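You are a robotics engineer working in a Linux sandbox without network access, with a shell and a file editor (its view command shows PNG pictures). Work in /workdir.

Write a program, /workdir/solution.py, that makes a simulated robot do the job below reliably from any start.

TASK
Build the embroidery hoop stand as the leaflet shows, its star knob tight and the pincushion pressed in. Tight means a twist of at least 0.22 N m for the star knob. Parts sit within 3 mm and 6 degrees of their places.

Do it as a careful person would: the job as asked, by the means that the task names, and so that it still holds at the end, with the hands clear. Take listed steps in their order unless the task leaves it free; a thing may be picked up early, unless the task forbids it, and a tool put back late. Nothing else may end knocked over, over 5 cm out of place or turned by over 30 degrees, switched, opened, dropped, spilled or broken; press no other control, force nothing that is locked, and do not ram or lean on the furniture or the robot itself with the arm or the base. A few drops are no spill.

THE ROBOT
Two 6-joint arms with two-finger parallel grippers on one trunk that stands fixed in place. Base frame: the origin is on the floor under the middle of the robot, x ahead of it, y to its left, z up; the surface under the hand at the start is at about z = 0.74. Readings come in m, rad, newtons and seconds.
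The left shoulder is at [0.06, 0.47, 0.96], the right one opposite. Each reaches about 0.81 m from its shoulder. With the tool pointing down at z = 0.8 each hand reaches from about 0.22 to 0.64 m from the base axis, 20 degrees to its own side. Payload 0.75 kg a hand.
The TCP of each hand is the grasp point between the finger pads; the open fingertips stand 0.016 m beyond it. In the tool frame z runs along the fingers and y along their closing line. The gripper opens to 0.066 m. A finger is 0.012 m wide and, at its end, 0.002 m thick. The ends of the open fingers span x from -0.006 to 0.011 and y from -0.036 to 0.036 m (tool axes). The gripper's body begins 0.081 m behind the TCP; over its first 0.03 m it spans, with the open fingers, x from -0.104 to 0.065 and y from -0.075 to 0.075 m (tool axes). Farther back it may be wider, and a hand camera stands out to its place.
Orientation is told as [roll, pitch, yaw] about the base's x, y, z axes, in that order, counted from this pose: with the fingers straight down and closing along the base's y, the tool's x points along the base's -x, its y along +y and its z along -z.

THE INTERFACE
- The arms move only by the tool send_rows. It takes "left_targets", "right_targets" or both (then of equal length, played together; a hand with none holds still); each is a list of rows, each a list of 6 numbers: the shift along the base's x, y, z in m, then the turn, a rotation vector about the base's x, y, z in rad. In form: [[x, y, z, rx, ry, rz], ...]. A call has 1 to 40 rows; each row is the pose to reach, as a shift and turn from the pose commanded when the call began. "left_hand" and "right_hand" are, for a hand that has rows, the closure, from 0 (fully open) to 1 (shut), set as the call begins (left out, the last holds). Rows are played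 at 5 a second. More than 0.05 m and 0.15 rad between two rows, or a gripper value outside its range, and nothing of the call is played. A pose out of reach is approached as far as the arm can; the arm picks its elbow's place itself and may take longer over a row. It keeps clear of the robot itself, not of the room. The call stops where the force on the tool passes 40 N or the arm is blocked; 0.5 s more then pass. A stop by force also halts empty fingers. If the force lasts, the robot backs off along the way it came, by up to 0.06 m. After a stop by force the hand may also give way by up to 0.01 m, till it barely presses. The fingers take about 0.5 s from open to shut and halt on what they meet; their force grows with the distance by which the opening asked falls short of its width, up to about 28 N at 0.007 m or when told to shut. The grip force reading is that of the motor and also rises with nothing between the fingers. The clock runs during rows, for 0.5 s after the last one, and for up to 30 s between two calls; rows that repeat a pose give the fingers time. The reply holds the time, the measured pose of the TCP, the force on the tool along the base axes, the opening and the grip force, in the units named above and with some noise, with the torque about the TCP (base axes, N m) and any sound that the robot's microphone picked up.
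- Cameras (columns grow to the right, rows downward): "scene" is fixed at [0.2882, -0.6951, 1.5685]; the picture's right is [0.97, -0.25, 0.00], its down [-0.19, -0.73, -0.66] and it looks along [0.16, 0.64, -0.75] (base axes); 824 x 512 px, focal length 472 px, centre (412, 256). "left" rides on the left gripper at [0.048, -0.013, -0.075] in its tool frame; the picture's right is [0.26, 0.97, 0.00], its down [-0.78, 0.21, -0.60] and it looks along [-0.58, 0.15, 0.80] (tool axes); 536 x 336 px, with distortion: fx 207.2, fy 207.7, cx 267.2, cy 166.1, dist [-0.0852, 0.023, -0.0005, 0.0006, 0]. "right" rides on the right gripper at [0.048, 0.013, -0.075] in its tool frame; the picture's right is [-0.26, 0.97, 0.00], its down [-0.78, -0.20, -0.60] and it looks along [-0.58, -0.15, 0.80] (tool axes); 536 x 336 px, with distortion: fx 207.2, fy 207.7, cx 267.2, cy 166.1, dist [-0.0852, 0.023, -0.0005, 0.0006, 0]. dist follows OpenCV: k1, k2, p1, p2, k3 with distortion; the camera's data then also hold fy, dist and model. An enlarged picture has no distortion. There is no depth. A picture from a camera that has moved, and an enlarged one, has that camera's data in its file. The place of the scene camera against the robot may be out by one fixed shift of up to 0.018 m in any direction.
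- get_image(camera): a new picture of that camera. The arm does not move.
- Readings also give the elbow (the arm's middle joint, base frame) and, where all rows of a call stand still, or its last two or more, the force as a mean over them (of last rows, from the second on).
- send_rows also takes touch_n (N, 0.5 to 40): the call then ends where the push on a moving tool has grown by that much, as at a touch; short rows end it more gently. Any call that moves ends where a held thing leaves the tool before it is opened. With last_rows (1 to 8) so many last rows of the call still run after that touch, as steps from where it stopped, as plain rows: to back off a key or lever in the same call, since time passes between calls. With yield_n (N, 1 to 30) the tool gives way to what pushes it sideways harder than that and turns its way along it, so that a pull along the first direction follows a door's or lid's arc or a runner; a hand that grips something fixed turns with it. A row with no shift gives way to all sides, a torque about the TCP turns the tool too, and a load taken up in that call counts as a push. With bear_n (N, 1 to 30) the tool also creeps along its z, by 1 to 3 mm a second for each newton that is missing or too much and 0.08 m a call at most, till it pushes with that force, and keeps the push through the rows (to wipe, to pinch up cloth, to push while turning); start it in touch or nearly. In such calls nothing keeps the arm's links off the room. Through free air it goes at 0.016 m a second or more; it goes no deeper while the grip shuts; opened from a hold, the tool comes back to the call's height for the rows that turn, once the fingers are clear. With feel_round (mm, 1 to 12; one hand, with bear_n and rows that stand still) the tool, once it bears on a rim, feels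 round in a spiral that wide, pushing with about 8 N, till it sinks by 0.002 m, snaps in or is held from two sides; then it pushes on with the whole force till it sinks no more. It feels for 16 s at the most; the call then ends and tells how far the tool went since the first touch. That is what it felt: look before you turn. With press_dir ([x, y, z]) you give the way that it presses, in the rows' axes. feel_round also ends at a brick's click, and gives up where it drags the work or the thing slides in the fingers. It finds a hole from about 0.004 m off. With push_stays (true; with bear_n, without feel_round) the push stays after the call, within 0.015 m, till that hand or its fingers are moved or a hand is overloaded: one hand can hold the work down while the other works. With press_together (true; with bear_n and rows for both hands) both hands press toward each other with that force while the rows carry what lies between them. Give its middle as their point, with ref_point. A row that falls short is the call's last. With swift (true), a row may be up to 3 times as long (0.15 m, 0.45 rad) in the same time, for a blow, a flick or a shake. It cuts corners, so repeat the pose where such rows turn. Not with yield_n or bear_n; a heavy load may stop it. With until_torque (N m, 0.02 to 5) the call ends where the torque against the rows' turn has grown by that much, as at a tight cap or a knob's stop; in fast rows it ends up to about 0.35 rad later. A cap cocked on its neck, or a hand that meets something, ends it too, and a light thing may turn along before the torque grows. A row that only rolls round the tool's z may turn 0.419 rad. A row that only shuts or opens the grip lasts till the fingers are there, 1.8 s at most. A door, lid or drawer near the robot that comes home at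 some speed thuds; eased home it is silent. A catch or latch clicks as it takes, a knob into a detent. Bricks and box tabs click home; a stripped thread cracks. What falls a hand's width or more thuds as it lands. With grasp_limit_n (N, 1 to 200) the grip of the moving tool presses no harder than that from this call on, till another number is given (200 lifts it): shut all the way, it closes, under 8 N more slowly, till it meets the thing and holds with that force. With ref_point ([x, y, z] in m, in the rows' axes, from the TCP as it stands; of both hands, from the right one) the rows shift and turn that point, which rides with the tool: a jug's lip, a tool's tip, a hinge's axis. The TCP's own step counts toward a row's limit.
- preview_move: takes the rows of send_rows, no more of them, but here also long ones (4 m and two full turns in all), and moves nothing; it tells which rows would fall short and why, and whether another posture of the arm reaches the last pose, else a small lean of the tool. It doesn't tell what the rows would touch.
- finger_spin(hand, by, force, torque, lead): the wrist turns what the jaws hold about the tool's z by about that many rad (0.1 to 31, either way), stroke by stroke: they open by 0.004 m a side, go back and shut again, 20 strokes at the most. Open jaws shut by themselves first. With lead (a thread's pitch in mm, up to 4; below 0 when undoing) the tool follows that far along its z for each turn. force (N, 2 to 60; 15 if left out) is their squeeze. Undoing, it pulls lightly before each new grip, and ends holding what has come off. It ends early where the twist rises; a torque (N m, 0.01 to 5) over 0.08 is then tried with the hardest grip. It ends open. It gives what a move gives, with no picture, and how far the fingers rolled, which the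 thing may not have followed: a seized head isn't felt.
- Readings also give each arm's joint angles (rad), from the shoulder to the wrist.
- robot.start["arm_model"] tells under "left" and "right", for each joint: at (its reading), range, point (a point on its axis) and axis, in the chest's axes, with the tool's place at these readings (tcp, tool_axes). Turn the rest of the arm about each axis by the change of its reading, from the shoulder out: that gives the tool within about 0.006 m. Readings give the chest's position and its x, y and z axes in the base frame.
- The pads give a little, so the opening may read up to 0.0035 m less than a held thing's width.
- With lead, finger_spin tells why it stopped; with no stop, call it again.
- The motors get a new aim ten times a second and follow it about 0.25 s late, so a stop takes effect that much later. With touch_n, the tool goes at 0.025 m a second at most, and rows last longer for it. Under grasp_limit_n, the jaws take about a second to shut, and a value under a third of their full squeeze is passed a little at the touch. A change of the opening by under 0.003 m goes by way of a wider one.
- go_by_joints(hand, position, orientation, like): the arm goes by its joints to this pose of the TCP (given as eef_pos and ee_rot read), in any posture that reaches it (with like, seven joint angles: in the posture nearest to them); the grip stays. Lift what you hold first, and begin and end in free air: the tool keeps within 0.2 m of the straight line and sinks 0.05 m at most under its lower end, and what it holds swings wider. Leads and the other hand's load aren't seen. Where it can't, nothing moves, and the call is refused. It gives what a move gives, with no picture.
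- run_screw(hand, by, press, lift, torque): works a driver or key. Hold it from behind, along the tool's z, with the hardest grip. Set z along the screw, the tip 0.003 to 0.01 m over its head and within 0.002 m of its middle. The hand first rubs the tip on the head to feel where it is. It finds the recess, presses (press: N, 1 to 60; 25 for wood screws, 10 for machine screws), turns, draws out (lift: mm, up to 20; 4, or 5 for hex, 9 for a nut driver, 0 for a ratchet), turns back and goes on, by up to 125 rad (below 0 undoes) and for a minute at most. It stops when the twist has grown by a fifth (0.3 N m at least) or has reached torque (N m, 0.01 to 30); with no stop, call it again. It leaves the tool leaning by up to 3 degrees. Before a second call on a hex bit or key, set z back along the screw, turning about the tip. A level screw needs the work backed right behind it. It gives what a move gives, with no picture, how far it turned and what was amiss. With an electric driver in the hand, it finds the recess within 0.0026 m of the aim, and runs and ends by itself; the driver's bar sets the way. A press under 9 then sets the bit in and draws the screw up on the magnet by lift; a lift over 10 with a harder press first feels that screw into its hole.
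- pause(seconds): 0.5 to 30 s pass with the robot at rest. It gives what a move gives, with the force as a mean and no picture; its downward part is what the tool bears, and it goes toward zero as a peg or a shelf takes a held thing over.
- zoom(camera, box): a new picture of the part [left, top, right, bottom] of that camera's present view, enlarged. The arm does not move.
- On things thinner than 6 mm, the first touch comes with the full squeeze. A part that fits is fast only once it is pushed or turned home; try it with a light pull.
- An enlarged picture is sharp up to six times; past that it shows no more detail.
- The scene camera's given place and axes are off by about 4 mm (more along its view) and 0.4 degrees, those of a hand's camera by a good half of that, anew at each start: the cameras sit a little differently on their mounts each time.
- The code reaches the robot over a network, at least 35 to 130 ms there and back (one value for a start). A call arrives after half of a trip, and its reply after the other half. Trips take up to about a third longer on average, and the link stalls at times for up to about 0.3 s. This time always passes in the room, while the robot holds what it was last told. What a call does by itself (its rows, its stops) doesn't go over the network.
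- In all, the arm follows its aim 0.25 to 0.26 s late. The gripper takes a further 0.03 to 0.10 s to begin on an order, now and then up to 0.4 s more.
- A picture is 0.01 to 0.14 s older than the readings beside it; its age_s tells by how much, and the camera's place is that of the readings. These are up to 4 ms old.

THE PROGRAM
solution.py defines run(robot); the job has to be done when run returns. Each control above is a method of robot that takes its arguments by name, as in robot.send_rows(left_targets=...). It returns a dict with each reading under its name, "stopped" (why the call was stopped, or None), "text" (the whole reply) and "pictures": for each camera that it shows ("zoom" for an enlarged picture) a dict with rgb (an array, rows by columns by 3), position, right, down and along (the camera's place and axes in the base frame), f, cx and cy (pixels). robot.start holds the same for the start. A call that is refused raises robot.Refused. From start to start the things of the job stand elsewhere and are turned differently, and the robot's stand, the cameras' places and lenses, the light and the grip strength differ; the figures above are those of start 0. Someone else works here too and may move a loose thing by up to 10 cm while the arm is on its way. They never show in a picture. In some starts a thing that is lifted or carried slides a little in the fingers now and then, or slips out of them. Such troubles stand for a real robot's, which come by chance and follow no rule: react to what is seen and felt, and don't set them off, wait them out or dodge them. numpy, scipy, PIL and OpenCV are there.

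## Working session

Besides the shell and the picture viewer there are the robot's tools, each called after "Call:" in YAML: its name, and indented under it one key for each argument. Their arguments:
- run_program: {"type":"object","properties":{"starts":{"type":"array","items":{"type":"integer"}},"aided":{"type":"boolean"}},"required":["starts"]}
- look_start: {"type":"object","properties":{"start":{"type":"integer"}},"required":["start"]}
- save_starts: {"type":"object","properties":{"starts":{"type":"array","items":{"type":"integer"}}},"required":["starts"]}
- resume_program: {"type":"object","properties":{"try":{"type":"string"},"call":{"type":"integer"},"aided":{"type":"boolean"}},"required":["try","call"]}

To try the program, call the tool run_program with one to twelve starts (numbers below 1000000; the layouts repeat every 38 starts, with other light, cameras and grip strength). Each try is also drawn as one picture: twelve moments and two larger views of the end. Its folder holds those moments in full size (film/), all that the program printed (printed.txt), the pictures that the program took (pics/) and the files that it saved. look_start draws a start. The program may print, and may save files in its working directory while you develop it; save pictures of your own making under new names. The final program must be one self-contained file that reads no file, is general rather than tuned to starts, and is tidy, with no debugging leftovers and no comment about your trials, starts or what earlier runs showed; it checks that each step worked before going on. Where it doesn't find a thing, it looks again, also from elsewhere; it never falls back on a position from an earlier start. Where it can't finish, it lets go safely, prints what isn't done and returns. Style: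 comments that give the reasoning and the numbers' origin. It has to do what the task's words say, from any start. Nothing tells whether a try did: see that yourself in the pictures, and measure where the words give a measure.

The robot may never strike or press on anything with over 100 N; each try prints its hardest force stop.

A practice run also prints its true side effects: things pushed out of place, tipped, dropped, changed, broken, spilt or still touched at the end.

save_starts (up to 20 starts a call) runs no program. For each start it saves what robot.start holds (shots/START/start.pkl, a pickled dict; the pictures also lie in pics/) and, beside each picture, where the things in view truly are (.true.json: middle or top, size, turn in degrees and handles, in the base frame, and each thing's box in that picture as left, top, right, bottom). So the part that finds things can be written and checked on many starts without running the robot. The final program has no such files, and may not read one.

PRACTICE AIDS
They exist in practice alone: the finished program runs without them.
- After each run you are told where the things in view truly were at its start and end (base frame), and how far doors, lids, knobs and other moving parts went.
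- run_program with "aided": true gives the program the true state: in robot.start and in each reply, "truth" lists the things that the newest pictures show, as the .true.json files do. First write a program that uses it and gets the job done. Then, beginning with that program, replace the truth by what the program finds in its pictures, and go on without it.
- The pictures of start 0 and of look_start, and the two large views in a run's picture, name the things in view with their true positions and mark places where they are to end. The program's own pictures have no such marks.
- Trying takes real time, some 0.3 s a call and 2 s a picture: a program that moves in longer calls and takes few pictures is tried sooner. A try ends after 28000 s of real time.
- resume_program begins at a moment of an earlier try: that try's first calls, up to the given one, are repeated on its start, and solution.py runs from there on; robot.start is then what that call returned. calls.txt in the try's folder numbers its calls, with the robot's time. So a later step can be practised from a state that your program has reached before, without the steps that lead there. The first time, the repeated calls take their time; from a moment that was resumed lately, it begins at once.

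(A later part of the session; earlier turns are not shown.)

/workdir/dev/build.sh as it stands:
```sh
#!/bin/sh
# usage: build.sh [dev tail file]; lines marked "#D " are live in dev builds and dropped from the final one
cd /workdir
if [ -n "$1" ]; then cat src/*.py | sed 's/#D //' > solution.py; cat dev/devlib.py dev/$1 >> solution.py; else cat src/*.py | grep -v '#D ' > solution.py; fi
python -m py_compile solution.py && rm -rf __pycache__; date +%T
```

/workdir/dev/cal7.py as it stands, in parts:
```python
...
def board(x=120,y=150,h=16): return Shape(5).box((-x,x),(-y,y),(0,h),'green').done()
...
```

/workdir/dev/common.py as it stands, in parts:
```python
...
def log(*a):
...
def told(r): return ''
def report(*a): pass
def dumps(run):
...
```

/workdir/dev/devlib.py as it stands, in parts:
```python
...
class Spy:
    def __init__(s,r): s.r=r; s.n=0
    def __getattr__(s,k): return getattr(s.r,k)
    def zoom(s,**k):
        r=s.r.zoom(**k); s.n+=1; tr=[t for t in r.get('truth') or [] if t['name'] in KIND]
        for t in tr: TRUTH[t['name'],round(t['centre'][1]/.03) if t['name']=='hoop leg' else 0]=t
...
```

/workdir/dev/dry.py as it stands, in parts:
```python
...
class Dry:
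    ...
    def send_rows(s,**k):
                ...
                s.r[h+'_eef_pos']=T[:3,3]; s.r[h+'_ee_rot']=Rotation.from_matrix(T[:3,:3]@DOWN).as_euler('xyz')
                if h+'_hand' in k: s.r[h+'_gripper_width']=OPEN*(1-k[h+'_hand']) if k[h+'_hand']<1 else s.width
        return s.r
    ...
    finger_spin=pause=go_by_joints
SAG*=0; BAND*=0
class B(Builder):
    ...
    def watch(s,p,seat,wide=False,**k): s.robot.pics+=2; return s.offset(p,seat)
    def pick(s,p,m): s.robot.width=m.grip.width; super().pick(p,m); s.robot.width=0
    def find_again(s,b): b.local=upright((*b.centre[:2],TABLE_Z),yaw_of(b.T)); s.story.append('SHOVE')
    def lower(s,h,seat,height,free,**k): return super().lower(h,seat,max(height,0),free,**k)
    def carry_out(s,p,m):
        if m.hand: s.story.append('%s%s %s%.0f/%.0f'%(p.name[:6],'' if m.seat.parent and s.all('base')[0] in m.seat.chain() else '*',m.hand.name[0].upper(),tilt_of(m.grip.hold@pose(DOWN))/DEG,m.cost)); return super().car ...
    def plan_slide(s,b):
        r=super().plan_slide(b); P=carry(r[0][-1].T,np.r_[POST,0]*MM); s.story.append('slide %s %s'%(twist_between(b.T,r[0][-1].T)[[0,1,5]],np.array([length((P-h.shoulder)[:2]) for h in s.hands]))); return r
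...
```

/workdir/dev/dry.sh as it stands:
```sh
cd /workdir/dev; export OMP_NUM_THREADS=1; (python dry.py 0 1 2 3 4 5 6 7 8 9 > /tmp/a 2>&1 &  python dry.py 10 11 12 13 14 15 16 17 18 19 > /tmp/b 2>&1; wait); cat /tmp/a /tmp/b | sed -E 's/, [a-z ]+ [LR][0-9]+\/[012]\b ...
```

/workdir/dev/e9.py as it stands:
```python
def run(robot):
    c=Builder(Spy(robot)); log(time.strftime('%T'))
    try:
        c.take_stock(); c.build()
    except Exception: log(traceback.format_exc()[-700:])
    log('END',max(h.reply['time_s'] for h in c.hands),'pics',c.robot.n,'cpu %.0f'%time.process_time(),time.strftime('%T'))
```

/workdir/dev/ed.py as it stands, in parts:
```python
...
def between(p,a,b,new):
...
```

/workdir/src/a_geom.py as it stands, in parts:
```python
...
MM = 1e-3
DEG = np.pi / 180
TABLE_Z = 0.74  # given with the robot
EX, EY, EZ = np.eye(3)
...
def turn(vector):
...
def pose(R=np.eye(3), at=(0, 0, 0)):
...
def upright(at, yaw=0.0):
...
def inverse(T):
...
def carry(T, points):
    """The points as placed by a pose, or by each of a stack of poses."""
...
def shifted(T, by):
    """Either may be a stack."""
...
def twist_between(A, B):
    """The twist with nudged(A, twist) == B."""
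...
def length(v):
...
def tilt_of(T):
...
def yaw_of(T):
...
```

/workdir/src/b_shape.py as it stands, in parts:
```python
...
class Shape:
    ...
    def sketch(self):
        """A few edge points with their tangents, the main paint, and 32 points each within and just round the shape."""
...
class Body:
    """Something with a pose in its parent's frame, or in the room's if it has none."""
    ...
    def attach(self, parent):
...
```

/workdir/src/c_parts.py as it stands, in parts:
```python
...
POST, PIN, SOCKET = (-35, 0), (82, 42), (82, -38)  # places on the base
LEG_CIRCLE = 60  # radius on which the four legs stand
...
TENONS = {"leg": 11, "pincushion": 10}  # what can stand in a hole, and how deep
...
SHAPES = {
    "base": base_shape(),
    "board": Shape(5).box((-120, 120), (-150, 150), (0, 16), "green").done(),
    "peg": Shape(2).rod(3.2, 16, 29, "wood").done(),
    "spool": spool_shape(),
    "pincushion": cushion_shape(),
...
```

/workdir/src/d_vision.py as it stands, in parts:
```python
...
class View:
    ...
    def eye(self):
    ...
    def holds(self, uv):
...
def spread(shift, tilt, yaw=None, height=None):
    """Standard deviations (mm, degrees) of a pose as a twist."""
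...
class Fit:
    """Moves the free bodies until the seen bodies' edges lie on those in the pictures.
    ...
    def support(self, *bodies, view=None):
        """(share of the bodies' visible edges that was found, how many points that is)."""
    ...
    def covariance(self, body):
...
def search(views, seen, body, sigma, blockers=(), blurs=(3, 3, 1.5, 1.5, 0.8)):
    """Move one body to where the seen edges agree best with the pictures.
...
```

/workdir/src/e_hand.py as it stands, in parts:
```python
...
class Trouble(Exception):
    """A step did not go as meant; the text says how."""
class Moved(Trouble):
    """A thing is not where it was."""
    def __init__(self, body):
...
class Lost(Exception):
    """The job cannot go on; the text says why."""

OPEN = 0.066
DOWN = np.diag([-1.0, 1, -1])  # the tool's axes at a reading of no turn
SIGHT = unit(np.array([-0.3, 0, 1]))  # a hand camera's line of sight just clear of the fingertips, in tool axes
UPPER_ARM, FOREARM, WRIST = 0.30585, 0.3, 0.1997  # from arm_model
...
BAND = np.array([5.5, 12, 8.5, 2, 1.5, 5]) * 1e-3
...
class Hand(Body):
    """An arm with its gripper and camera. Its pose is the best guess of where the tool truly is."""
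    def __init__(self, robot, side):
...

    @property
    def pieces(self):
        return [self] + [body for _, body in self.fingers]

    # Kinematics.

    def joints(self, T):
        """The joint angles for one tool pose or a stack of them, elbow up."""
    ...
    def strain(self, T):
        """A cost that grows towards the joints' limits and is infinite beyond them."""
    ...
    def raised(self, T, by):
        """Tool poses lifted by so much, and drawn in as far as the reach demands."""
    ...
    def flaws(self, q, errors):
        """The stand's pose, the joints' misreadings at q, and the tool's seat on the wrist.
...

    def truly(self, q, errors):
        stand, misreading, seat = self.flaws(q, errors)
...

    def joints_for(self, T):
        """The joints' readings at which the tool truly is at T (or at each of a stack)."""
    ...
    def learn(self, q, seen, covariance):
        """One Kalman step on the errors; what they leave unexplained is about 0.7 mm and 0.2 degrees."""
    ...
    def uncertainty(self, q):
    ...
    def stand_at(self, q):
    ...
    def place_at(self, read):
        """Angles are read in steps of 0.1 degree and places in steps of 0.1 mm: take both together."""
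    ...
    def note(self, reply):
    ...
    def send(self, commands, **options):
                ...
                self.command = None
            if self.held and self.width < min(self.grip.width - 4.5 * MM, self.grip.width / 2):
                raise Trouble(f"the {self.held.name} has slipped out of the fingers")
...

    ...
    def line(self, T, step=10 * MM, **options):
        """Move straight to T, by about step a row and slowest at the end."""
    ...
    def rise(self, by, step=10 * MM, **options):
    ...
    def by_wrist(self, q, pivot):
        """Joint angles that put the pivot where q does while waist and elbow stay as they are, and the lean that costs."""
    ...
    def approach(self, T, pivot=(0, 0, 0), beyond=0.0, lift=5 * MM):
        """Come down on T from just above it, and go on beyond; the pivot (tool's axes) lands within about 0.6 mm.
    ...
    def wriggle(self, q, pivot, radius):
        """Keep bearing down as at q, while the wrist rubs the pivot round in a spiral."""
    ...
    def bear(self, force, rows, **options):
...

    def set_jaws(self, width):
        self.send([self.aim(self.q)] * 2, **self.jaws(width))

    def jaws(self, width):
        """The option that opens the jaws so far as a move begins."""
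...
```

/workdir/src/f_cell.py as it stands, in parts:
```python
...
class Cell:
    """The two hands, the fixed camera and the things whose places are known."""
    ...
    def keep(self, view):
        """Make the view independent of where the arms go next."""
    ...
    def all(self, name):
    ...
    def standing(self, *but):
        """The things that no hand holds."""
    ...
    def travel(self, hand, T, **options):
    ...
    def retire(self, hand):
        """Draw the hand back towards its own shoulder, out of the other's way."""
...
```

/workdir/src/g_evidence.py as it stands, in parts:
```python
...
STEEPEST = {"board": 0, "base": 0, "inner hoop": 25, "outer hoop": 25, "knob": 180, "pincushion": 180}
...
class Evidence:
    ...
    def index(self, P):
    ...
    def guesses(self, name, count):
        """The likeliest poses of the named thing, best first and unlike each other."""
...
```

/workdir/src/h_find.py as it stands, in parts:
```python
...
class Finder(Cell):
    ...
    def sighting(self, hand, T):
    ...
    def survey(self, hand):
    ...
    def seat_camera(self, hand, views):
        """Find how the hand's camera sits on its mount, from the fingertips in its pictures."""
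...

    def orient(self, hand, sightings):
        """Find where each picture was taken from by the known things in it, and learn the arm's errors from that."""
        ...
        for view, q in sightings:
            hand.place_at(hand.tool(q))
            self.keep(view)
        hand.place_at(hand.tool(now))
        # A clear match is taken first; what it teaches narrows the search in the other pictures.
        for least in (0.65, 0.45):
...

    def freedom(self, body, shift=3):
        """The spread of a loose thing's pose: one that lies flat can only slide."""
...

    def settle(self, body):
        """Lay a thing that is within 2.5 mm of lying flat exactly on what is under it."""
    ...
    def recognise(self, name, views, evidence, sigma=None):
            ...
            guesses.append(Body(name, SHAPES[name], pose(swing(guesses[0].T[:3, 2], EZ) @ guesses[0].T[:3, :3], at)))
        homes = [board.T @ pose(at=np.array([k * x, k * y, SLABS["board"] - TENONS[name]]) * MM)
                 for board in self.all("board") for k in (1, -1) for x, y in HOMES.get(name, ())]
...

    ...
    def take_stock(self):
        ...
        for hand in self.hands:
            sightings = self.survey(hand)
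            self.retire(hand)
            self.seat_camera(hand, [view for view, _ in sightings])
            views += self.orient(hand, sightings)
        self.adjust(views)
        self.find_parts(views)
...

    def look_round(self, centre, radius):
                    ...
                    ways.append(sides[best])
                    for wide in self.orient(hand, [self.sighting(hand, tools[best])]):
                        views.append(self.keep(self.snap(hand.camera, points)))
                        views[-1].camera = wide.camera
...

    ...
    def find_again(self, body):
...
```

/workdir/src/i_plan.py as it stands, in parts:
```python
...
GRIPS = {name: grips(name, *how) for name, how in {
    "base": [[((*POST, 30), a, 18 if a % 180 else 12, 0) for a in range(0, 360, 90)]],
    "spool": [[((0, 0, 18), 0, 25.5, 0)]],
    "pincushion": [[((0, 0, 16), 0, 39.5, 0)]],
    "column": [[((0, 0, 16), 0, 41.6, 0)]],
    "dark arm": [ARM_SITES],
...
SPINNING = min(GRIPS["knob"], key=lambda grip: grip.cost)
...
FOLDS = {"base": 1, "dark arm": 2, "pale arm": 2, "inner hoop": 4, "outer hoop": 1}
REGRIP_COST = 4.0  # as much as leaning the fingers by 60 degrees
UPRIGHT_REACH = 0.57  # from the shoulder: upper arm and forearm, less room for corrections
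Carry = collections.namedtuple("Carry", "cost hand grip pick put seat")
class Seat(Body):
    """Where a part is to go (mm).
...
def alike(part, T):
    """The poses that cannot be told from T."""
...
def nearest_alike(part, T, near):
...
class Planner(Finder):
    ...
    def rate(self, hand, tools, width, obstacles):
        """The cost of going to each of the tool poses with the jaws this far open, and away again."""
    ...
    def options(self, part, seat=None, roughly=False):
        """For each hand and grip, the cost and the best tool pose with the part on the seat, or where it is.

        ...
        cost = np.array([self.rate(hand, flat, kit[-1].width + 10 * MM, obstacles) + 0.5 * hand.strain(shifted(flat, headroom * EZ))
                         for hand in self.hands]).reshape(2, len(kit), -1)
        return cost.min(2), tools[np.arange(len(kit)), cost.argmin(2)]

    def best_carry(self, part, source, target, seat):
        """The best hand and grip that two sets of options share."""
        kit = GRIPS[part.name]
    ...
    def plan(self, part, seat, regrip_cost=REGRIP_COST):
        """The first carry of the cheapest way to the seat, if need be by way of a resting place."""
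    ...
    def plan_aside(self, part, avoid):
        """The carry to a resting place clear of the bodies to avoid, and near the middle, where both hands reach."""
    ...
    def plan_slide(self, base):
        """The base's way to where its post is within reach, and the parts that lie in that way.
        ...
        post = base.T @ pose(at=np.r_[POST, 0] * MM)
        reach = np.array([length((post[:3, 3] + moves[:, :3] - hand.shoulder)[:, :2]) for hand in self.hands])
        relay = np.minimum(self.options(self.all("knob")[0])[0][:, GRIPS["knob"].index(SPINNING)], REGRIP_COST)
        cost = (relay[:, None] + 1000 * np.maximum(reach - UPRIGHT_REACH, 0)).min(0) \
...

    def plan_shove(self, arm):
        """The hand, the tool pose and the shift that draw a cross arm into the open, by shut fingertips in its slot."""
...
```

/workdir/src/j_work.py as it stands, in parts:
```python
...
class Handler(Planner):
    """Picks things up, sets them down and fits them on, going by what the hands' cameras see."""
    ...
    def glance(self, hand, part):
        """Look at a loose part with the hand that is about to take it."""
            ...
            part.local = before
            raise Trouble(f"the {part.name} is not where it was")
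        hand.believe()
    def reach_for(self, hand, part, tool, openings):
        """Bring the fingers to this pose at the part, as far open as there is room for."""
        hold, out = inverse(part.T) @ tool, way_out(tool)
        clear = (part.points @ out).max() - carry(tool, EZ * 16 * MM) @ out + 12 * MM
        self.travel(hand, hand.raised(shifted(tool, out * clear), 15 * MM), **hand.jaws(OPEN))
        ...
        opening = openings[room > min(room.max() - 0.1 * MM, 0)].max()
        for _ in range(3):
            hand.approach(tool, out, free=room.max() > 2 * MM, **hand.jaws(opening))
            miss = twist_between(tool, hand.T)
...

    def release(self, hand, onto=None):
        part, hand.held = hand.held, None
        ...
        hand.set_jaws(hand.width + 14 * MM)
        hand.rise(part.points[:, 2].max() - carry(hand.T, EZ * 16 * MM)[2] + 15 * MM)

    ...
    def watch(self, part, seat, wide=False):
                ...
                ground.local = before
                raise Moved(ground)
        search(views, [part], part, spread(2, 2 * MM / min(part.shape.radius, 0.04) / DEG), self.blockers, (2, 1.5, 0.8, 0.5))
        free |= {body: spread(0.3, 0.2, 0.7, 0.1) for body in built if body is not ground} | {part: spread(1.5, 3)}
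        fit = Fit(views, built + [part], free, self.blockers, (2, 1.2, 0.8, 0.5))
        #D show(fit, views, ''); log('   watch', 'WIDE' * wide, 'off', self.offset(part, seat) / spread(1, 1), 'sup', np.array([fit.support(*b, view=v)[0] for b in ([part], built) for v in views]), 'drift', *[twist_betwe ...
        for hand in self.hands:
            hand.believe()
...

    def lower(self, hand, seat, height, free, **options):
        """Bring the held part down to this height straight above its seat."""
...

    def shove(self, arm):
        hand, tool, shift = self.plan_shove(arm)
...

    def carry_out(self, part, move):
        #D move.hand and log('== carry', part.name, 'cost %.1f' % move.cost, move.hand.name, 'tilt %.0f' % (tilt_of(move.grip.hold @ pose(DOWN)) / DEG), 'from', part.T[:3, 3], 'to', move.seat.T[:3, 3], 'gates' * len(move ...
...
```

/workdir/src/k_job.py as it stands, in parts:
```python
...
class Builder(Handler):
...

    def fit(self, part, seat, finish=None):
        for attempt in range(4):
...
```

```bash
cd /workdir; cat > dev/t2.py <<'E'
import sys; sys.path.insert(0,'/workdir/dev'); from ed import *
p='src/j_work.py'
sub(p,'''            raise Trouble(f"the {part.name} is not where it was")''','''            raise Moved(part)''')
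between(p,"        for _ in range(3):\n            hand.approach(tool, out","    def release",'''        hand.line(shifted(tool, out * clear), **hand.jaws(opening))
        hand.line(shifted(tool, out * 5 * MM))
        for _ in range(3):
            hand.approach(tool, TIPS)
            miss = twist_between(tool, hand.T)
            #D log('   at grip', miss / spread(1, 1), 'open %.0f room %.1f' % (hand.width / MM, room.max() / MM))
            if length(miss[:2]) < 2 * MM and abs(miss[2]) < 1.5 * MM:
                break
        if length(miss[:3]) > 4 * MM:
            raise Trouble(f"the fingers do not get round the {part.name}")
        return tool

    def pinch(self, part, move):
        """Shut the jaws on the part. Gives the tool pose that was aimed at."""
        hand, width = move.hand, move.grip.width
        tool = self.reach_for(hand, part, move.pick, width + np.array([10, 14, 18, 22]) * MM)
        hand.set_jaws(0)
        #D log('   gripped %.1f of %.1f' % (hand.width / MM, width / MM), twist_between(tool, hand.T) / spread(1, 1), 't', hand.reply['time_s'])
        if not -4.5 * MM < hand.width - width < 3 * MM:
            raise Trouble(f"the jaws shut to {hand.width / MM:.0f} mm on the {part.name}")
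        return tool

    def pick(self, part, move):
        hand, meant = move.hand, inverse(self.pinch(part, move)) @ part.T
        hand.held, hand.grip = part, move.grip
        part.attach(hand)
        part.local = shifted(part.local, (meant - part.local)[1, 3] * EY)  # the jaws centre it
        hand.rise(25 * MM, 6 * MM)

''')
sub(p,"carry(tool, EZ * 16 * MM)","carry(tool, TIPS)","carry(hand.T, EZ * 16 * MM)","carry(hand.T, TIPS)")
sub(p,'''                raise Moved(ground)
''','''                raise Moved(ground)
            for size in (1, 3, 3):  # the part may have slid or swung between the fingers
                search(views, [part], part, np.r_[spread(3, 0)[:3] * [size, 0.2, size], np.array([1, 4 * size, 1]) * DEG], self.blockers)
                if Fit(views, [part], {part: spread(1.5, 3)}, self.blockers, (2, 1, 0.6)).support(part)[0] > 0.5:
                    break
''')
between(p,"    def lower(self","    def shove",'''    def over(self, hand, seat, height):
        """The tool pose that holds the part this high straight above its seat."""
        return shifted(nearest_alike(hand.held, seat.T, hand.held.T), height * EZ) @ inverse(hand.held.local)

    def sink(self, hand, seat, height):
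        """Let the part down along what guides it, in steps, as each millimetre past a jam adds a newton."""
        part, jams = hand.held, 0
        while jams < 2 and (above := self.offset(part, seat)[2] - height) > 2.5 * MM:
            goal = shifted(hand.T, -above / np.ceil(above / (11 * MM)) * EZ)
            hand.line(goal, 6 * MM)
            #D self.tell('sink %.1f' % (height / MM), hand, seat)
            if (hand.T - goal)[2, 3] > 2.5 * MM:
                hand.wriggle(hand.by_wrist(hand.joints_for(goal), TIPS)[0], TIPS, 3 * MM)
                #D self.tell('sink wriggle', hand, seat)
                jams += 1

    def pass_gate(self, hand, seat, gate):
        """Get the held part past a tip or into a rim: aim and push; if it rests on the edge, rub it about."""
        part = hand.held

        def blocked():
            return self.offset(part, seat)[2] > gate - 2.5 * MM

        for attempt in range(7):
            if not blocked():
                return
            mouth = part.local[:3, 3]
            pressing = hand.approach(self.over(hand, seat, gate - 0.5 * MM), mouth, beyond=4.5 * MM)
            #D self.tell('peck %.1f' % (gate / MM), hand, seat)
            if blocked():
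                hand.wriggle(pressing, mouth, 3 * MM)
                #D self.tell('wriggle', hand, seat)
            if blocked() and attempt % 2 and part.name not in FOLDS:  # its 8 N would swing a part held at one side
                hand.bear(4, 2, feel_round=4)
                #D self.tell('felt', hand, seat); log(told(hand.reply))
            self.watch(part, seat)
        raise Trouble(f"the {part.name} does not go on")

    def bring(self, part, move):
        """Bring the held part to just above its first gate, in sight of both hands."""
        hand, seat = move.hand, move.seat
        # The first look is from above the post, as someone may have moved the base meanwhile.
        self.travel(hand, hand.raised(move.put, max(seat.headroom, TABLE_Z + 0.1 - seat.T[2, 3] - seat.short) + 4 * MM))
        self.spot(hand, self.joint_points(part, seat, seat.gates[0]))
        height = self.watch(part, seat, wide=True)[2]
        if length(self.offset(part, seat)[:2]) > 8 * MM:
            hand.line(self.over(hand, seat, max(height, seat.gates[0] + 10 * MM)))
        hand.line(self.over(hand, seat, seat.gates[0] + 5 * MM))
        #D self.tell('hover', hand, seat)
        self.watch(part, seat)

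    def insert(self, hand, seat):
        for gate in seat.gates:
            self.sink(hand, seat, gate + 5 * MM)
            self.pass_gate(hand, seat, gate)
        self.sink(hand, seat, seat.short)

    def set_down(self, part, move):
        hand = move.hand
        self.travel(hand, hand.raised(move.put, 25 * MM))
        hand.line(self.over(hand, move.seat, -2 * MM), 6 * MM)
        #D self.tell('down', hand, move.seat)
        self.release(hand)
        part.local = upright((*part.T[:2, 3], move.seat.T[2, 3]), yaw_of(part.T))

''')
between(p,"    def carry_out(",None,'''    def carry_out(self, part, move, join=None):
        """One carry; join puts the part on in a way of its own."""
        #D move.hand and log('== carry', part.name, 'cost %.1f' % move.cost, move.hand.name, 'tilt %.0f' % (tilt_of(move.grip.hold @ pose(DOWN)) / DEG), 'from', part.T[:3, 3], 'to', move.seat.T[:3, 3], 'gates' * len(move.seat.gates[:1]), 'call', self.robot.calls, time.strftime('%T'))
        if move.cost == np.inf:
            raise Lost(f"no hand gets the {part.name} to its place")
        if move.hand.held is None:
            self.pick(part, move)
        if move.seat.parent is None:
            self.set_down(part, move)
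        else:
            self.bring(part, move)
            (join or self.insert)(move.hand, move.seat)
            self.release(move.hand, move.seat.parent)
            self.watch(part, move.seat)

    def recover(self, part, trouble):
        """Get the hands clear, and look for whatever is no longer known to be where it was."""
        #D log('TROUBLE', trouble)
        for hand in self.hands:
            if hand.held and not hand.holds():
                hand.held.attach(None)
                hand.held = None
            if hand.held is None:
                hand.set_jaws(hand.width + 14 * MM)
            hand.rise(0.05)
        lost = trouble.body if isinstance(trouble, Moved) else part
        if lost.parent not in self.hands:
            self.find_again(lost)


''')
sub('src/e_hand.py','''            if self.held and self.width < min(self.grip.width - 4.5 * MM, self.grip.width / 2):''','''            if self.held and not self.holds():''',
'''    def set_jaws(self, width):''','''    def holds(self):
        return self.width > self.grip.width / 4

    def set_jaws(self, width):''',
'''OPEN = 0.066
''','''OPEN = 0.066
TIPS = 16 * MM * EZ  # in the tool's axes
''')
sub('src/h_find.py',"            hand.place_at(hand.tool(q))\n","            hand.stand_at(q)\n","        hand.place_at(hand.tool(now))\n","        hand.stand_at(now)\n")
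p='src/i_plan.py'
sub(p,'''                         for hand in self.hands]).reshape(2, len(kit), -1)
''','''                         for hand in self.hands]).reshape(2, len(kit), -1)
        if seat is None and part.parent in self.hands:
            cost[:] = np.inf
            cost[self.hands.index(part.parent), kit.index(part.parent.grip)] = 0
''','''        cost = (relay[:, None] + 1000 * np.maximum(reach - UPRIGHT_REACH, 0)).min(0) \\
''','''        cost = (knob.parent is None) * (relay[:, None] + 1000 * np.maximum(reach - UPRIGHT_REACH, 0)).min(0) \\
''','''        relay = np.minimum(self.options(self.all("knob")[0])[0]''','''        knob = self.all("knob")[0]
        relay = np.minimum(self.options(knob)[0]''',
'''    def plan_shove(''','''    def plan_drag(self, handle, motion):
        """How to hold the base by its post, or by a part on it, all through a motion."""
        kit = GRIPS[handle.name]
        tools = (alike(handle, handle.T)[:, None] @ np.array([grip.hold for grip in kit])).reshape(-1, 4, 4)
        cost = np.array([self.rate(hand, tools, kit[-1].width + 10 * MM, self.standing(handle)) + hand.strain(motion @ tools)
                         for hand in self.hands]) + np.resize([grip.cost for grip in kit], len(tools))
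        h, i = np.unravel_index(cost.argmin(), cost.shape)
        return Carry(cost[h, i], self.hands[h], kit[i % len(kit)], tools[i], motion @ tools[i], None)

    def plan_shove(''')
p='src/k_job.py'
between(p,"    def fit(self",None,'''    def seated(self, part, seat):
        """Well within the 3 mm and 6 degrees that are asked for."""
        offset = self.offset(part, seat)
        return length(offset[:3]) < 2.2 * MM and length(offset[3:]) < 4.5 * DEG

    def fit(self, part, seat, join=None):
        """Get one part onto its seat, whatever happens on the way."""
        trouble = None
        for attempt in range(9):
            if part.parent not in self.hands and self.seated(part, seat) and not (join and trouble):
                part.attach(seat.parent)
                return
            try:
                if part.parent in self.hands and not isinstance(trouble, Moved):
                    self.carry_out(part, self.plan_aside(part, ()))  # for a fresh grip
                if part.parent not in self.hands:
                    part.attach(None)
                    self.fetch_base()
                if part.parent is not seat.parent:
                    move = self.plan(part, seat, REGRIP_COST * (1 + attempt))
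                    if move.cost > 12 and part.name.endswith("arm") and self.options(part)[0].min() > 4:
                        self.shove(part)
                    else:
                        self.carry_out(part, move, join if move.seat is seat else None)
                trouble = None
            except Trouble as error:
                trouble = error
                self.recover(part, trouble)
        raise Lost(f"the {part.name} did not go on")

    def press_in(self, hand, seat):
        part = hand.held
        self.insert(hand, seat)
        self.watch(part, seat)
        hand.bear(20, 10)
        #D self.tell('pressed', hand, seat); log(told(hand.reply))
        hand.set_jaws(0)
        self.watch(part, seat)
        hand.rise(6 * MM)
        #D self.tell('pulled', hand, seat); log(told(hand.reply))
        self.watch(part, seat)
        hand.bear(20, 10)
        #D self.tell('pressed', hand, seat); log(told(hand.reply))

    def screw_on(self, hand, seat):
        knob = hand.held
        for _ in range(6):
            hand.approach(self.over(hand, seat, seat.gates[0] - 0.5 * MM), knob.local[:3, 3], beyond=4 * MM)
            #D self.tell('peck', hand, seat)
            if length(self.watch(knob, seat)[:2]) < 0.8 * MM:
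                break
        for by in (4, 10, 20, 31, 31):
            hand.note(self.robot.finger_spin(hand=hand.name, by=by, torque=0.35, lead=1.25))
            hand.command = None
            #D log('   spin', hand.q, hand.T[:3, 3] / MM, hand.reply['time_s'], hand.reply[hand.name + '_torque'], hand.width, told(hand.reply))
            knob.local = inverse(hand.T) @ shifted(nearest_alike(knob, seat.T, knob.T), max(self.offset(knob, seat)[2], 0) * EZ)
            try:
                self.watch(knob, seat)
            except Trouble:
                pass
            if hand.reply["stopped"]:
                break

    def drag(self, base, goal):
        """Slide the base to the goal, by its post or by the highest part on that."""
        handle = [base] + [part for name in ("column", "dark arm", "pale arm") for part in self.all(name) if part.parent]
        move = self.plan_drag(handle[-1], goal @ inverse(base.T))
        #D log('== drag', move.cost, move.hand.name, 'tilt %.0f' % (tilt_of(move.grip.hold @ pose(DOWN)) / DEG))
        if move.cost == np.inf:
            raise Lost("no hand reaches the base")
        hand = move.hand
        self.pinch(handle[-1], move)
        held, lag = inverse(hand.T) @ base.T, np.zeros(3)
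        for _ in range(4):  # its friction holds the soft arm back by a centimetre
            hand.line(shifted(goal @ inverse(held), lag), 6 * MM)
            base.local = hand.T @ held
            self.settle(base)
            short = (goal - base.T)[:3, 3]
            #D log('   dragged', twist_between(goal, base.T) / spread(1, 1), hand.reply[hand.name + '_wrist_force'])
            if length(short) < 3 * MM:
                break
            lag += short
        hand.set_jaws(hand.width + 14 * MM)
        hand.rise(0.08)
        self.glance(hand, base)

    def fetch_base(self):
        """Bring the base within reach, unless it still stands where that was last seen to."""
        base = self.base
        for _ in range(8):
            if self.berth is not None and length(base.points - self.berth).max() < 12 * MM:
                return
            path, crowded = self.plan_slide(base)
            self.berth = base.points
            part = crowded[0] if crowded else base
            try:
                if part.name in ("spool", "pincushion") and self.plan(part, self.seats[part.name], np.inf).cost < 6:
                    self.fit(part, self.seats[part.name], self.joins.get(part.name))
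                elif crowded:
                    move = self.plan_aside(part, path)
                    if move.cost > 8 and part.name.endswith("arm"):
                        self.shove(part)
                    else:
                        self.carry_out(part, move)
                elif length(path[-1].points - base.points).max() > 4 * MM:
                    self.drag(base, path[-1].T)
            except Trouble as trouble:
                self.recover(part, trouble)
            self.berth = None if crowded else path[-1].points

    def build(self):
        base, dark, pale, inner = (self.all(name)[0] for name in ("base", "dark arm", "pale arm", "inner hoop"))
        legs = self.all("leg")
        self.base, self.berth = base, None
        self.joins = {"pincushion": self.press_in, "knob": self.screw_on}
        self.seats = {
            "spool": Seat(base, (*PIN, 24), [30]),
            "pincushion": Seat(base, (*SOCKET, 14), [10]),
            "column": Seat(base, (*POST, 24), [67, 49]),
            "dark arm": Seat(base, (*POST, 60), [31, 13]),
            "pale arm": Seat(dark, 0, [24, 14, 7], np.pi / 2),
            "washer": Seat(base, (*POST, 74), [17.2]),
            "knob": Seat(base, (*POST, 80), [11.2], short=10, only=SPINNING),
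        }
        for name, seat in self.seats.items():
            self.fit(self.all(name)[0], seat, self.joins.get(name))
        holes = [Seat(arm, (x, 0, 3), [TENONS["leg"]]) for arm in (dark, pale) for x in (LEG_CIRCLE, -LEG_CIRCLE)]
        shoulder = min((hand.shoulder for hand in self.hands), key=lambda at: length(at - legs[0].centre))
        holes.sort(key=lambda hole: -length(hole.T[:3, 3] - shoulder))
        for leg, hole in zip(sorted(legs, key=lambda leg: length(leg.centre - base.centre)), holes):
            self.fit(leg, hole)
        self.fit(inner, LegTops(base, legs))
        self.fit(self.all("outer hoop")[0], Seat(inner, (0, 0, 3), [14], yaw_of(base.T) - yaw_of(inner.T), short=9))


''')
sub('dev/devlib.py','''    def __init__(s,r): s.r=r; s.n=0
    def __getattr__(s,k): return getattr(s.r,k)
''','''    def __init__(s,r): s.r=r; s.n=0; s.calls=0
    def __getattr__(s,k):
        if k in ('send_rows','go_by_joints','finger_spin','pause','get_image'): s.calls+=1
        return getattr(s.r,k)
''','r=s.r.zoom(**k); s.n+=1;','r=s.r.zoom(**k); s.n+=1; s.calls+=1;',
'def report(','''def tell(c,what,hand,seat): log('     '+what,(c.offset(hand.held,seat)/spread(1,1))[:3],'F',hand.reply[hand.name+'_wrist_force'],'w %.1f'%(hand.width/MM),'t',hand.reply['time_s'])
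Cell.tell=tell
def report(''')
E
python dev/t2.py; sed -n 1,15p dev/common.py; cat dev/top.py; head -5 runs/016_start4/calls.txt; wc -l runs/016_start4/calls.txt; python dev/l.py 016_start4 'orient' | head -40
```

```text
import pickle,sys,time,inspect,glob,os
for f in sorted(glob.glob('/workdir/src/*.py')): exec(compile(open(f).read().replace('#D ',''),f,'exec'))
from mont import mont; from draw import draw
np.set_printoptions(precision=2,suppress=True,linewidth=200)
KIND={'hoop stand base':'base','round column':'column','dark cross arm':'dark arm','pale cross arm':'pale arm','thick washer':'washer','rose cotton spool':'spool','lugged inner hoop':'inner hoop','dark outer hoop':'outer hoop','hoop leg':'leg','star knob':'knob','pincushion':'pincushion','hoop parts board':'board','leg parts board':'board'}
def true_body(t):
    T=upright([t['centre'][0],t['centre'][1],t['foot_top_z'][0]],t['yaw']*DEG)
    if t['name']=='dark outer hoop': T=T@upright([0,-5.5*MM,0],np.pi)
    return Body(KIND[t['name']],SHAPES[KIND[t['name']]],T)
def log(*a):
    if '-v' in sys.argv: print(*a)
def show(*a): pass
def dump(*a): pass
def told(r): return ''
def report(*a): pass
from common import *
import json
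def truth(s):
    d={}
    out=[]
    for cam in ('scene','left','right'):
        for t in json.load(open(f'/workdir/shots/{s}/pics/000_{cam}.true.json'))['things']:
            k=(t['name'],tuple(t['centre']))
            if k not in d: d[k]=t; out.append(t)
    return out
if __name__=='__main__':
  ims=[]
  for s in range(20):
    m=np.full((250,400,3),255,'uint8'); k=350
    px=lambda P:np.c_[200-np.array(P)[...,1].ravel()*k, 250-(np.array(P)[...,0].ravel()-.15)*k].astype(np.int32)
    for y in (.47,-.47):
        cv2.circle(m,tuple(int(v) for v in px([.06,y])[0]),int(.59*k),(150,150,255),1,cv2.LINE_AA)
    tr=truth(s)
    for t in sorted(tr,key=lambda t:-t['size'][0]):
        T=upright(t['centre'],t['yaw']*DEG); a,b=np.array(t['size'][:2])/2
        kind=KIND.get(t['name'],'other')
        col={'board':(0,160,0),'base':(200,130,0),'dark arm':(80,40,0),'pale arm':(220,180,90),'column':(90,50,20),'washer':(200,200,0),'spool':(255,100,180),'knob':(0,0,0),'pincushion':(255,0,0),'leg':(200,130,0),'inner hoop':(220,180,90),'outer hoop':(80,40,0)}.get(kind,(120,120,120))
        if kind in('board','base','dark arm','pale arm','other'): cv2.polylines(m,[px(carry(T,[[a,b,0],[-a,b,0],[-a,-b,0],[a,-b,0]]))],True,col,1,cv2.LINE_AA)
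        else: cv2.circle(m,tuple(int(v) for v in px(t['centre'])[0]),int(a*k),col,1 if 'hoop' in kind else -1,cv2.LINE_AA)
        if kind=='base':
            for p,c in ((POST,(0,0,255)),(PIN,(255,100,180)),(SOCKET,(255,0,0))): cv2.drawMarker(m,tuple(int(v) for v in px(carry(T,np.r_[p,0]*MM))[0]),c,0,7)
            P=carry(T,np.r_[POST,0]*MM); print(s,'post',P[:2],'yaw',t['yaw'],'dL %.2f dR %.2f'%(length(P[:2]-[.06,.47]),length(P[:2]-[.06,-.47])),len(tr))
        if t['tilt']>3: cv2.putText(m,str(t['tilt']),tuple(int(v) for v in px(t['centre'])[0]+[6,0]),0,.35,(0,0,255),1,cv2.LINE_AA)
    cv2.putText(m,str(s),(5,18),0,.6,(0,0,0),1,cv2.LINE_AA); m[0]=m[:,0]=0; ims.append(m)
  mont(ims,'a.png',4)
1 0.8 s go_by_joints
2 4.8 s send_rows
3 5.6 s go_by_joints
4 8.2 s send_rows
5 8.3 s zoom
264 runs/016_start4/calls.txt
 orient left .8 76 [-10.5 -12.5 2.6 1.2 .4 -.8] [19 21.3 21.7 2.6 3.9 3]
 orient left .7 102 [-6.4 -11 -22.9 4.6 -.5 -.2] [7.8 5 3.9 1.4 1.4 .5]
 orient left .6 95 [6.4 -.8 8 -1.4 1.5 .3] [4.7 6.2 4.5 .8 .7 .7]
 orient left .7 53 [.9 -3.7 -2.3 .4 .8 .3] [4.8 6.9 5.9 .9 .7 .6]
 orient left .7 101 [-8.1 -.3 -6.3 1 -1 .7] [2.2 3.1 2.8 .7 .7 .4]
 orient left .6 110 [-2.1 -.9 6.3 -1.3 -1.9 .1] [1.7 1.9 1.8 .5 .5 .4]
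 orient left .7 110 [-9.9 -.3 -.6 .1 -2.7 -.4] [2.5 3 2 .6 .6 .4]
 orient left .7 105 [-4.3 -5.1 -3 0 -.8 0] [2 1.7 1.8 .4 .4 .4]
 orient left .6 94 [3.2 1.4 6.9 -1.3 .5 .1] [1.6 1.8 1.7 .4 .5 .4]
 orient left .7 120 [-1.1 -.1 3.1 -.4 -.8 .2] [1.6 1.8 1.4 .4 .4 .4]
 orient right .8 106 [-14 -8.8 -3.2 -.9 -1.9 -1.8] [18.9 21.3 21.7 2.6 3.9 3]
 orient right .8 170 [-5 -.2 .5 1 -.4 0] [7.7 5.1 3.9 1.5 1.4 .5]
 orient right .7 102 [-.7 1.1 -1.3 -.2 -.2 -.1] [4.6 6.1 4.7 .8 .7 .7]
 orient right .6 106 [-.5 3.1 -.5 -.4 -.2 0] [1.8 2.2 2 .5 .5 .4]
 orient right .7 136 [-.3 .2 1.6 .1 -.4 -.1] [2.4 3 2.8 .7 .8 .4]
 orient right .7 163 [-2.2 -1.3 .9 0 -.1 .2] [1.6 1.9 1.4 .5 .4 .4]
 orient right .7 157 [.8 -2.4 .5 .1 .1 .2] [1.9 2.7 1.7 .6 .5 .4]
 orient right .7 120 [1.2 1.6 -.5 -.1 .2 .1] [1.7 1.5 1.5 .4 .4 .4]
 orient right .6 106 [-.1 2.9 -1.3 -.4 -.1 0] [1.4 1.6 1.4 .4 .4 .4]
 orient right .7 164 [-1.9 -1.7 1.4 -.1 -.1 .1] [1.6 1.7 1.3 .4 .4 .4]
 orient left .7 346 [1.4 -.9 7 -.3 -.1 .1] [1.7 1.4 1.9 .4 .4 .4]
 orient right .7 84 [-.3 -1.4 -2.2 .2 -.2 -.3] [1.6 1.6 1.4 .4 .4 .4]
 orient right .7 259 [.4 -.1 .2 0 .1 0] [1.4 1.4 1.3 .4 .4 .4]
 orient right .8 281 [-.6 -.2 1 .1 .1 .1] [1.4 1.3 1.4 .4 .4 .4]
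 orient left .7 305 [.7 -3.1 1.8 .2 .4 .2] [1.4 1.3 1.3 .4 .4 .4]
 orient right .7 206 [-2.1 -4 .5 0 -.3 -.2] [1.4 1.3 1.3 .4 .4 .4]
 orient right .8 351 [-2.9 -1.5 -.7 -.1 -.2 .2] [1.3 1.3 1.3 .4 .4 .4]
 orient right .6 204 [-.6 -.9 -1.5 .2 -.1 .3] [1.3 1.3 1.4 .4 .4 .4]
 orient right .6 204 [-.6 -.9 -1.5 .2 -.1 .3] [1.3 1.3 1.4 .4 .4 .4]
```

```bash
cd /workdir; cat > dev/t2.py <<'E'
import sys; sys.path.insert(0,'/workdir/dev'); from ed import *
p='src/h_find.py'
between(p,"    def orient(self","    def freedom",'''    def orient(self, hand, view, q, least=0.45, surprise=6.0):
        """Find where a kept picture was taken from by the known things in it, and learn the arm's errors from that."""
        marks, stance, doubt = self.standing(), view.camera.parent, hand.uncertainty(q)
        stance.local = expected = hand.truly(q, hand.errors)
        search([view], marks, stance, doubt, marks, (12, 6, 6, 3, 3, 1.5))
        fit = Fit([view], marks, {stance: 3 * doubt}, marks)
        share, found = fit.support(*marks)
        #D log('   orient', hand.name, '%.2f %d' % (share, found), twist_between(expected, stance.T) / spread(1, 1), doubt / spread(1, 1))
        good = share > least and found > 25 and (np.abs(twist_between(expected, stance.T)) < surprise * doubt).all()
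        if good:
            hand.learn(q, stance.T, fit.covariance(stance))
        return good

    def calibrate(self, hand):
        """Survey the table with one hand. Gives the views that agree on the arm's errors."""
        sightings = self.survey(hand)
        self.retire(hand)
        self.seat_camera(hand, [view for view, _ in sightings])
        for view, q in sightings:
            hand.stand_at(q)
            self.keep(view)

        def agreeing(first):
            """Clear matches are taken first; what they teach narrows the search in the other pictures."""
            hand.errors, hand.doubt, views = np.zeros(22), np.eye(22), []
            for least in (0.65, 0.45):
                views += [view for view, q in sightings[first:] + sightings[:first]
                          if view not in views and self.orient(hand, view, q, least, 3.2)]
            return views

        counts = {}
        for first in (0, 3, 6, 1, 4):  # one false match early on misleads the rest: then begin elsewhere
            views = agreeing(first)
            counts[first] = len(views)
            if len(views) >= len(sightings) - 1:
                break
        else:
            views = agreeing(max(counts, key=counts.get))
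        #D log('calibrated', hand.name, counts)
        hand.note(hand.reply)
        return views

''')
sub(p,'''            sightings = self.survey(hand)
            self.retire(hand)
            self.seat_camera(hand, [view for view, _ in sightings])
            views += self.orient(hand, sightings)
''','''            views += self.calibrate(hand)
''','''                    for wide in self.orient(hand, [self.sighting(hand, tools[best])]):
''','''                    cost[sides @ sides[best] > 0.98] = np.inf
                    wide, q = self.sighting(hand, tools[best])
                    if self.orient(hand, self.keep(wide), q):
''','''        homes = [board.T''','''        if STEEPEST.get(name) == 180:  # and which way up it is least of all
            flip = pose(turn(EX * np.pi), 2 * SHAPES[name].sketch[2][:32].mean(0) * EZ)
            guesses += [Body(name, body.shape, body.T @ flip) for body in guesses[:2]]
        homes = [board.T''')
sub('src/i_plan.py','moves[:, :3] - hand.shoulder)','moves[:, :3] - hand.root)','(knob.parent is None)','(knob.parent is not base)')
sub('src/e_hand.py','''    def truly(self''','''    @property
    def root(self):
        """Where the shoulder truly is."""
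        return carry(self.flaws(self.q, self.errors)[0], self.shoulder)

    def truly(self''')
sub('src/k_job.py','''            self.berth = base.points
''','''            crowded = [hand.held for hand in self.hands if hand.held] + crowded
            self.berth = base.points
''')
sub('dev/common.py','def report(*a): pass','def report(*a): pass\nCell.tell=report')
sub('dev/dry.py',"SAG*=0; BAND*=0","Hand.aim=lambda s,q,way=0: s.tool(q)",
"    def lower(s,h,seat,height,free,**k): return super().lower(h,seat,max(height,0),free,**k)\n",
"""    def insert(s,h,seat): super().insert(h,seat); h.held.local=inverse(h.T)@nearest_alike(h.held,seat.T,h.held.T)
    press_in=screw_on=insert
""","def pick(s,p,m): s.robot.width=m.grip.width; super().pick(p,m); s.robot.width=0","def pinch(s,p,m): s.robot.width=m.grip.width; T=super().pinch(p,m); s.robot.width=0; return T",
"def carry_out(s,p,m):","def carry_out(s,p,m,j=None):","m.cost)); return super().carry_out(p,m)","m.cost))\n        return super().carry_out(p,m,j)",
"                if h+'_hand' in k:","                q=s.hands[h=='right'].joints(T); g=1 if h=='right' else -1; s.r[h+'_joint angles']=[g*q[0],q[1]-.1955,0,q[2]+.1955,g*q[3],q[4],g*q[5]]\n                if h+'_hand' in k:",
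"c=B(r); ","c=B(r); r.hands=c.hands; ")
E
python dev/t2.py; cd dev; OMP_NUM_THREADS=1 timeout 200 python dry.py 4 18; cd ..; sh dev/build.sh e9.py
```

```text
4 t=508 calls 193 pics 127 cpu 5: slide [-0.09 -0.    0.  ] [0.67 0.57], spool R0/0, pincus R0/0, column R10/0, dark a L40/3, pale a R20/1, washer R10/1, knob R0/1, leg R20/0, leg R20/0, leg R0/0, leg R0/0, inner  L30/1, outer  R0/1
18 t=520 calls 197 pics 127 cpu 5: slide [-0.01 -0.03 -0.  ] [0.64 0.57], spool R40/2, pincus R20/1, column R10/0, dark a L30/2, pale a L20/1, washer R10/1, knob R0/1, leg R20/0, leg R20/0, leg R0/0, leg R0/0, inner  L20/1, outer  R0/1
20:01:02
```

```bash
cd /workdir
sh dev/build.sh e9.py
```

```text
20:11:22
```

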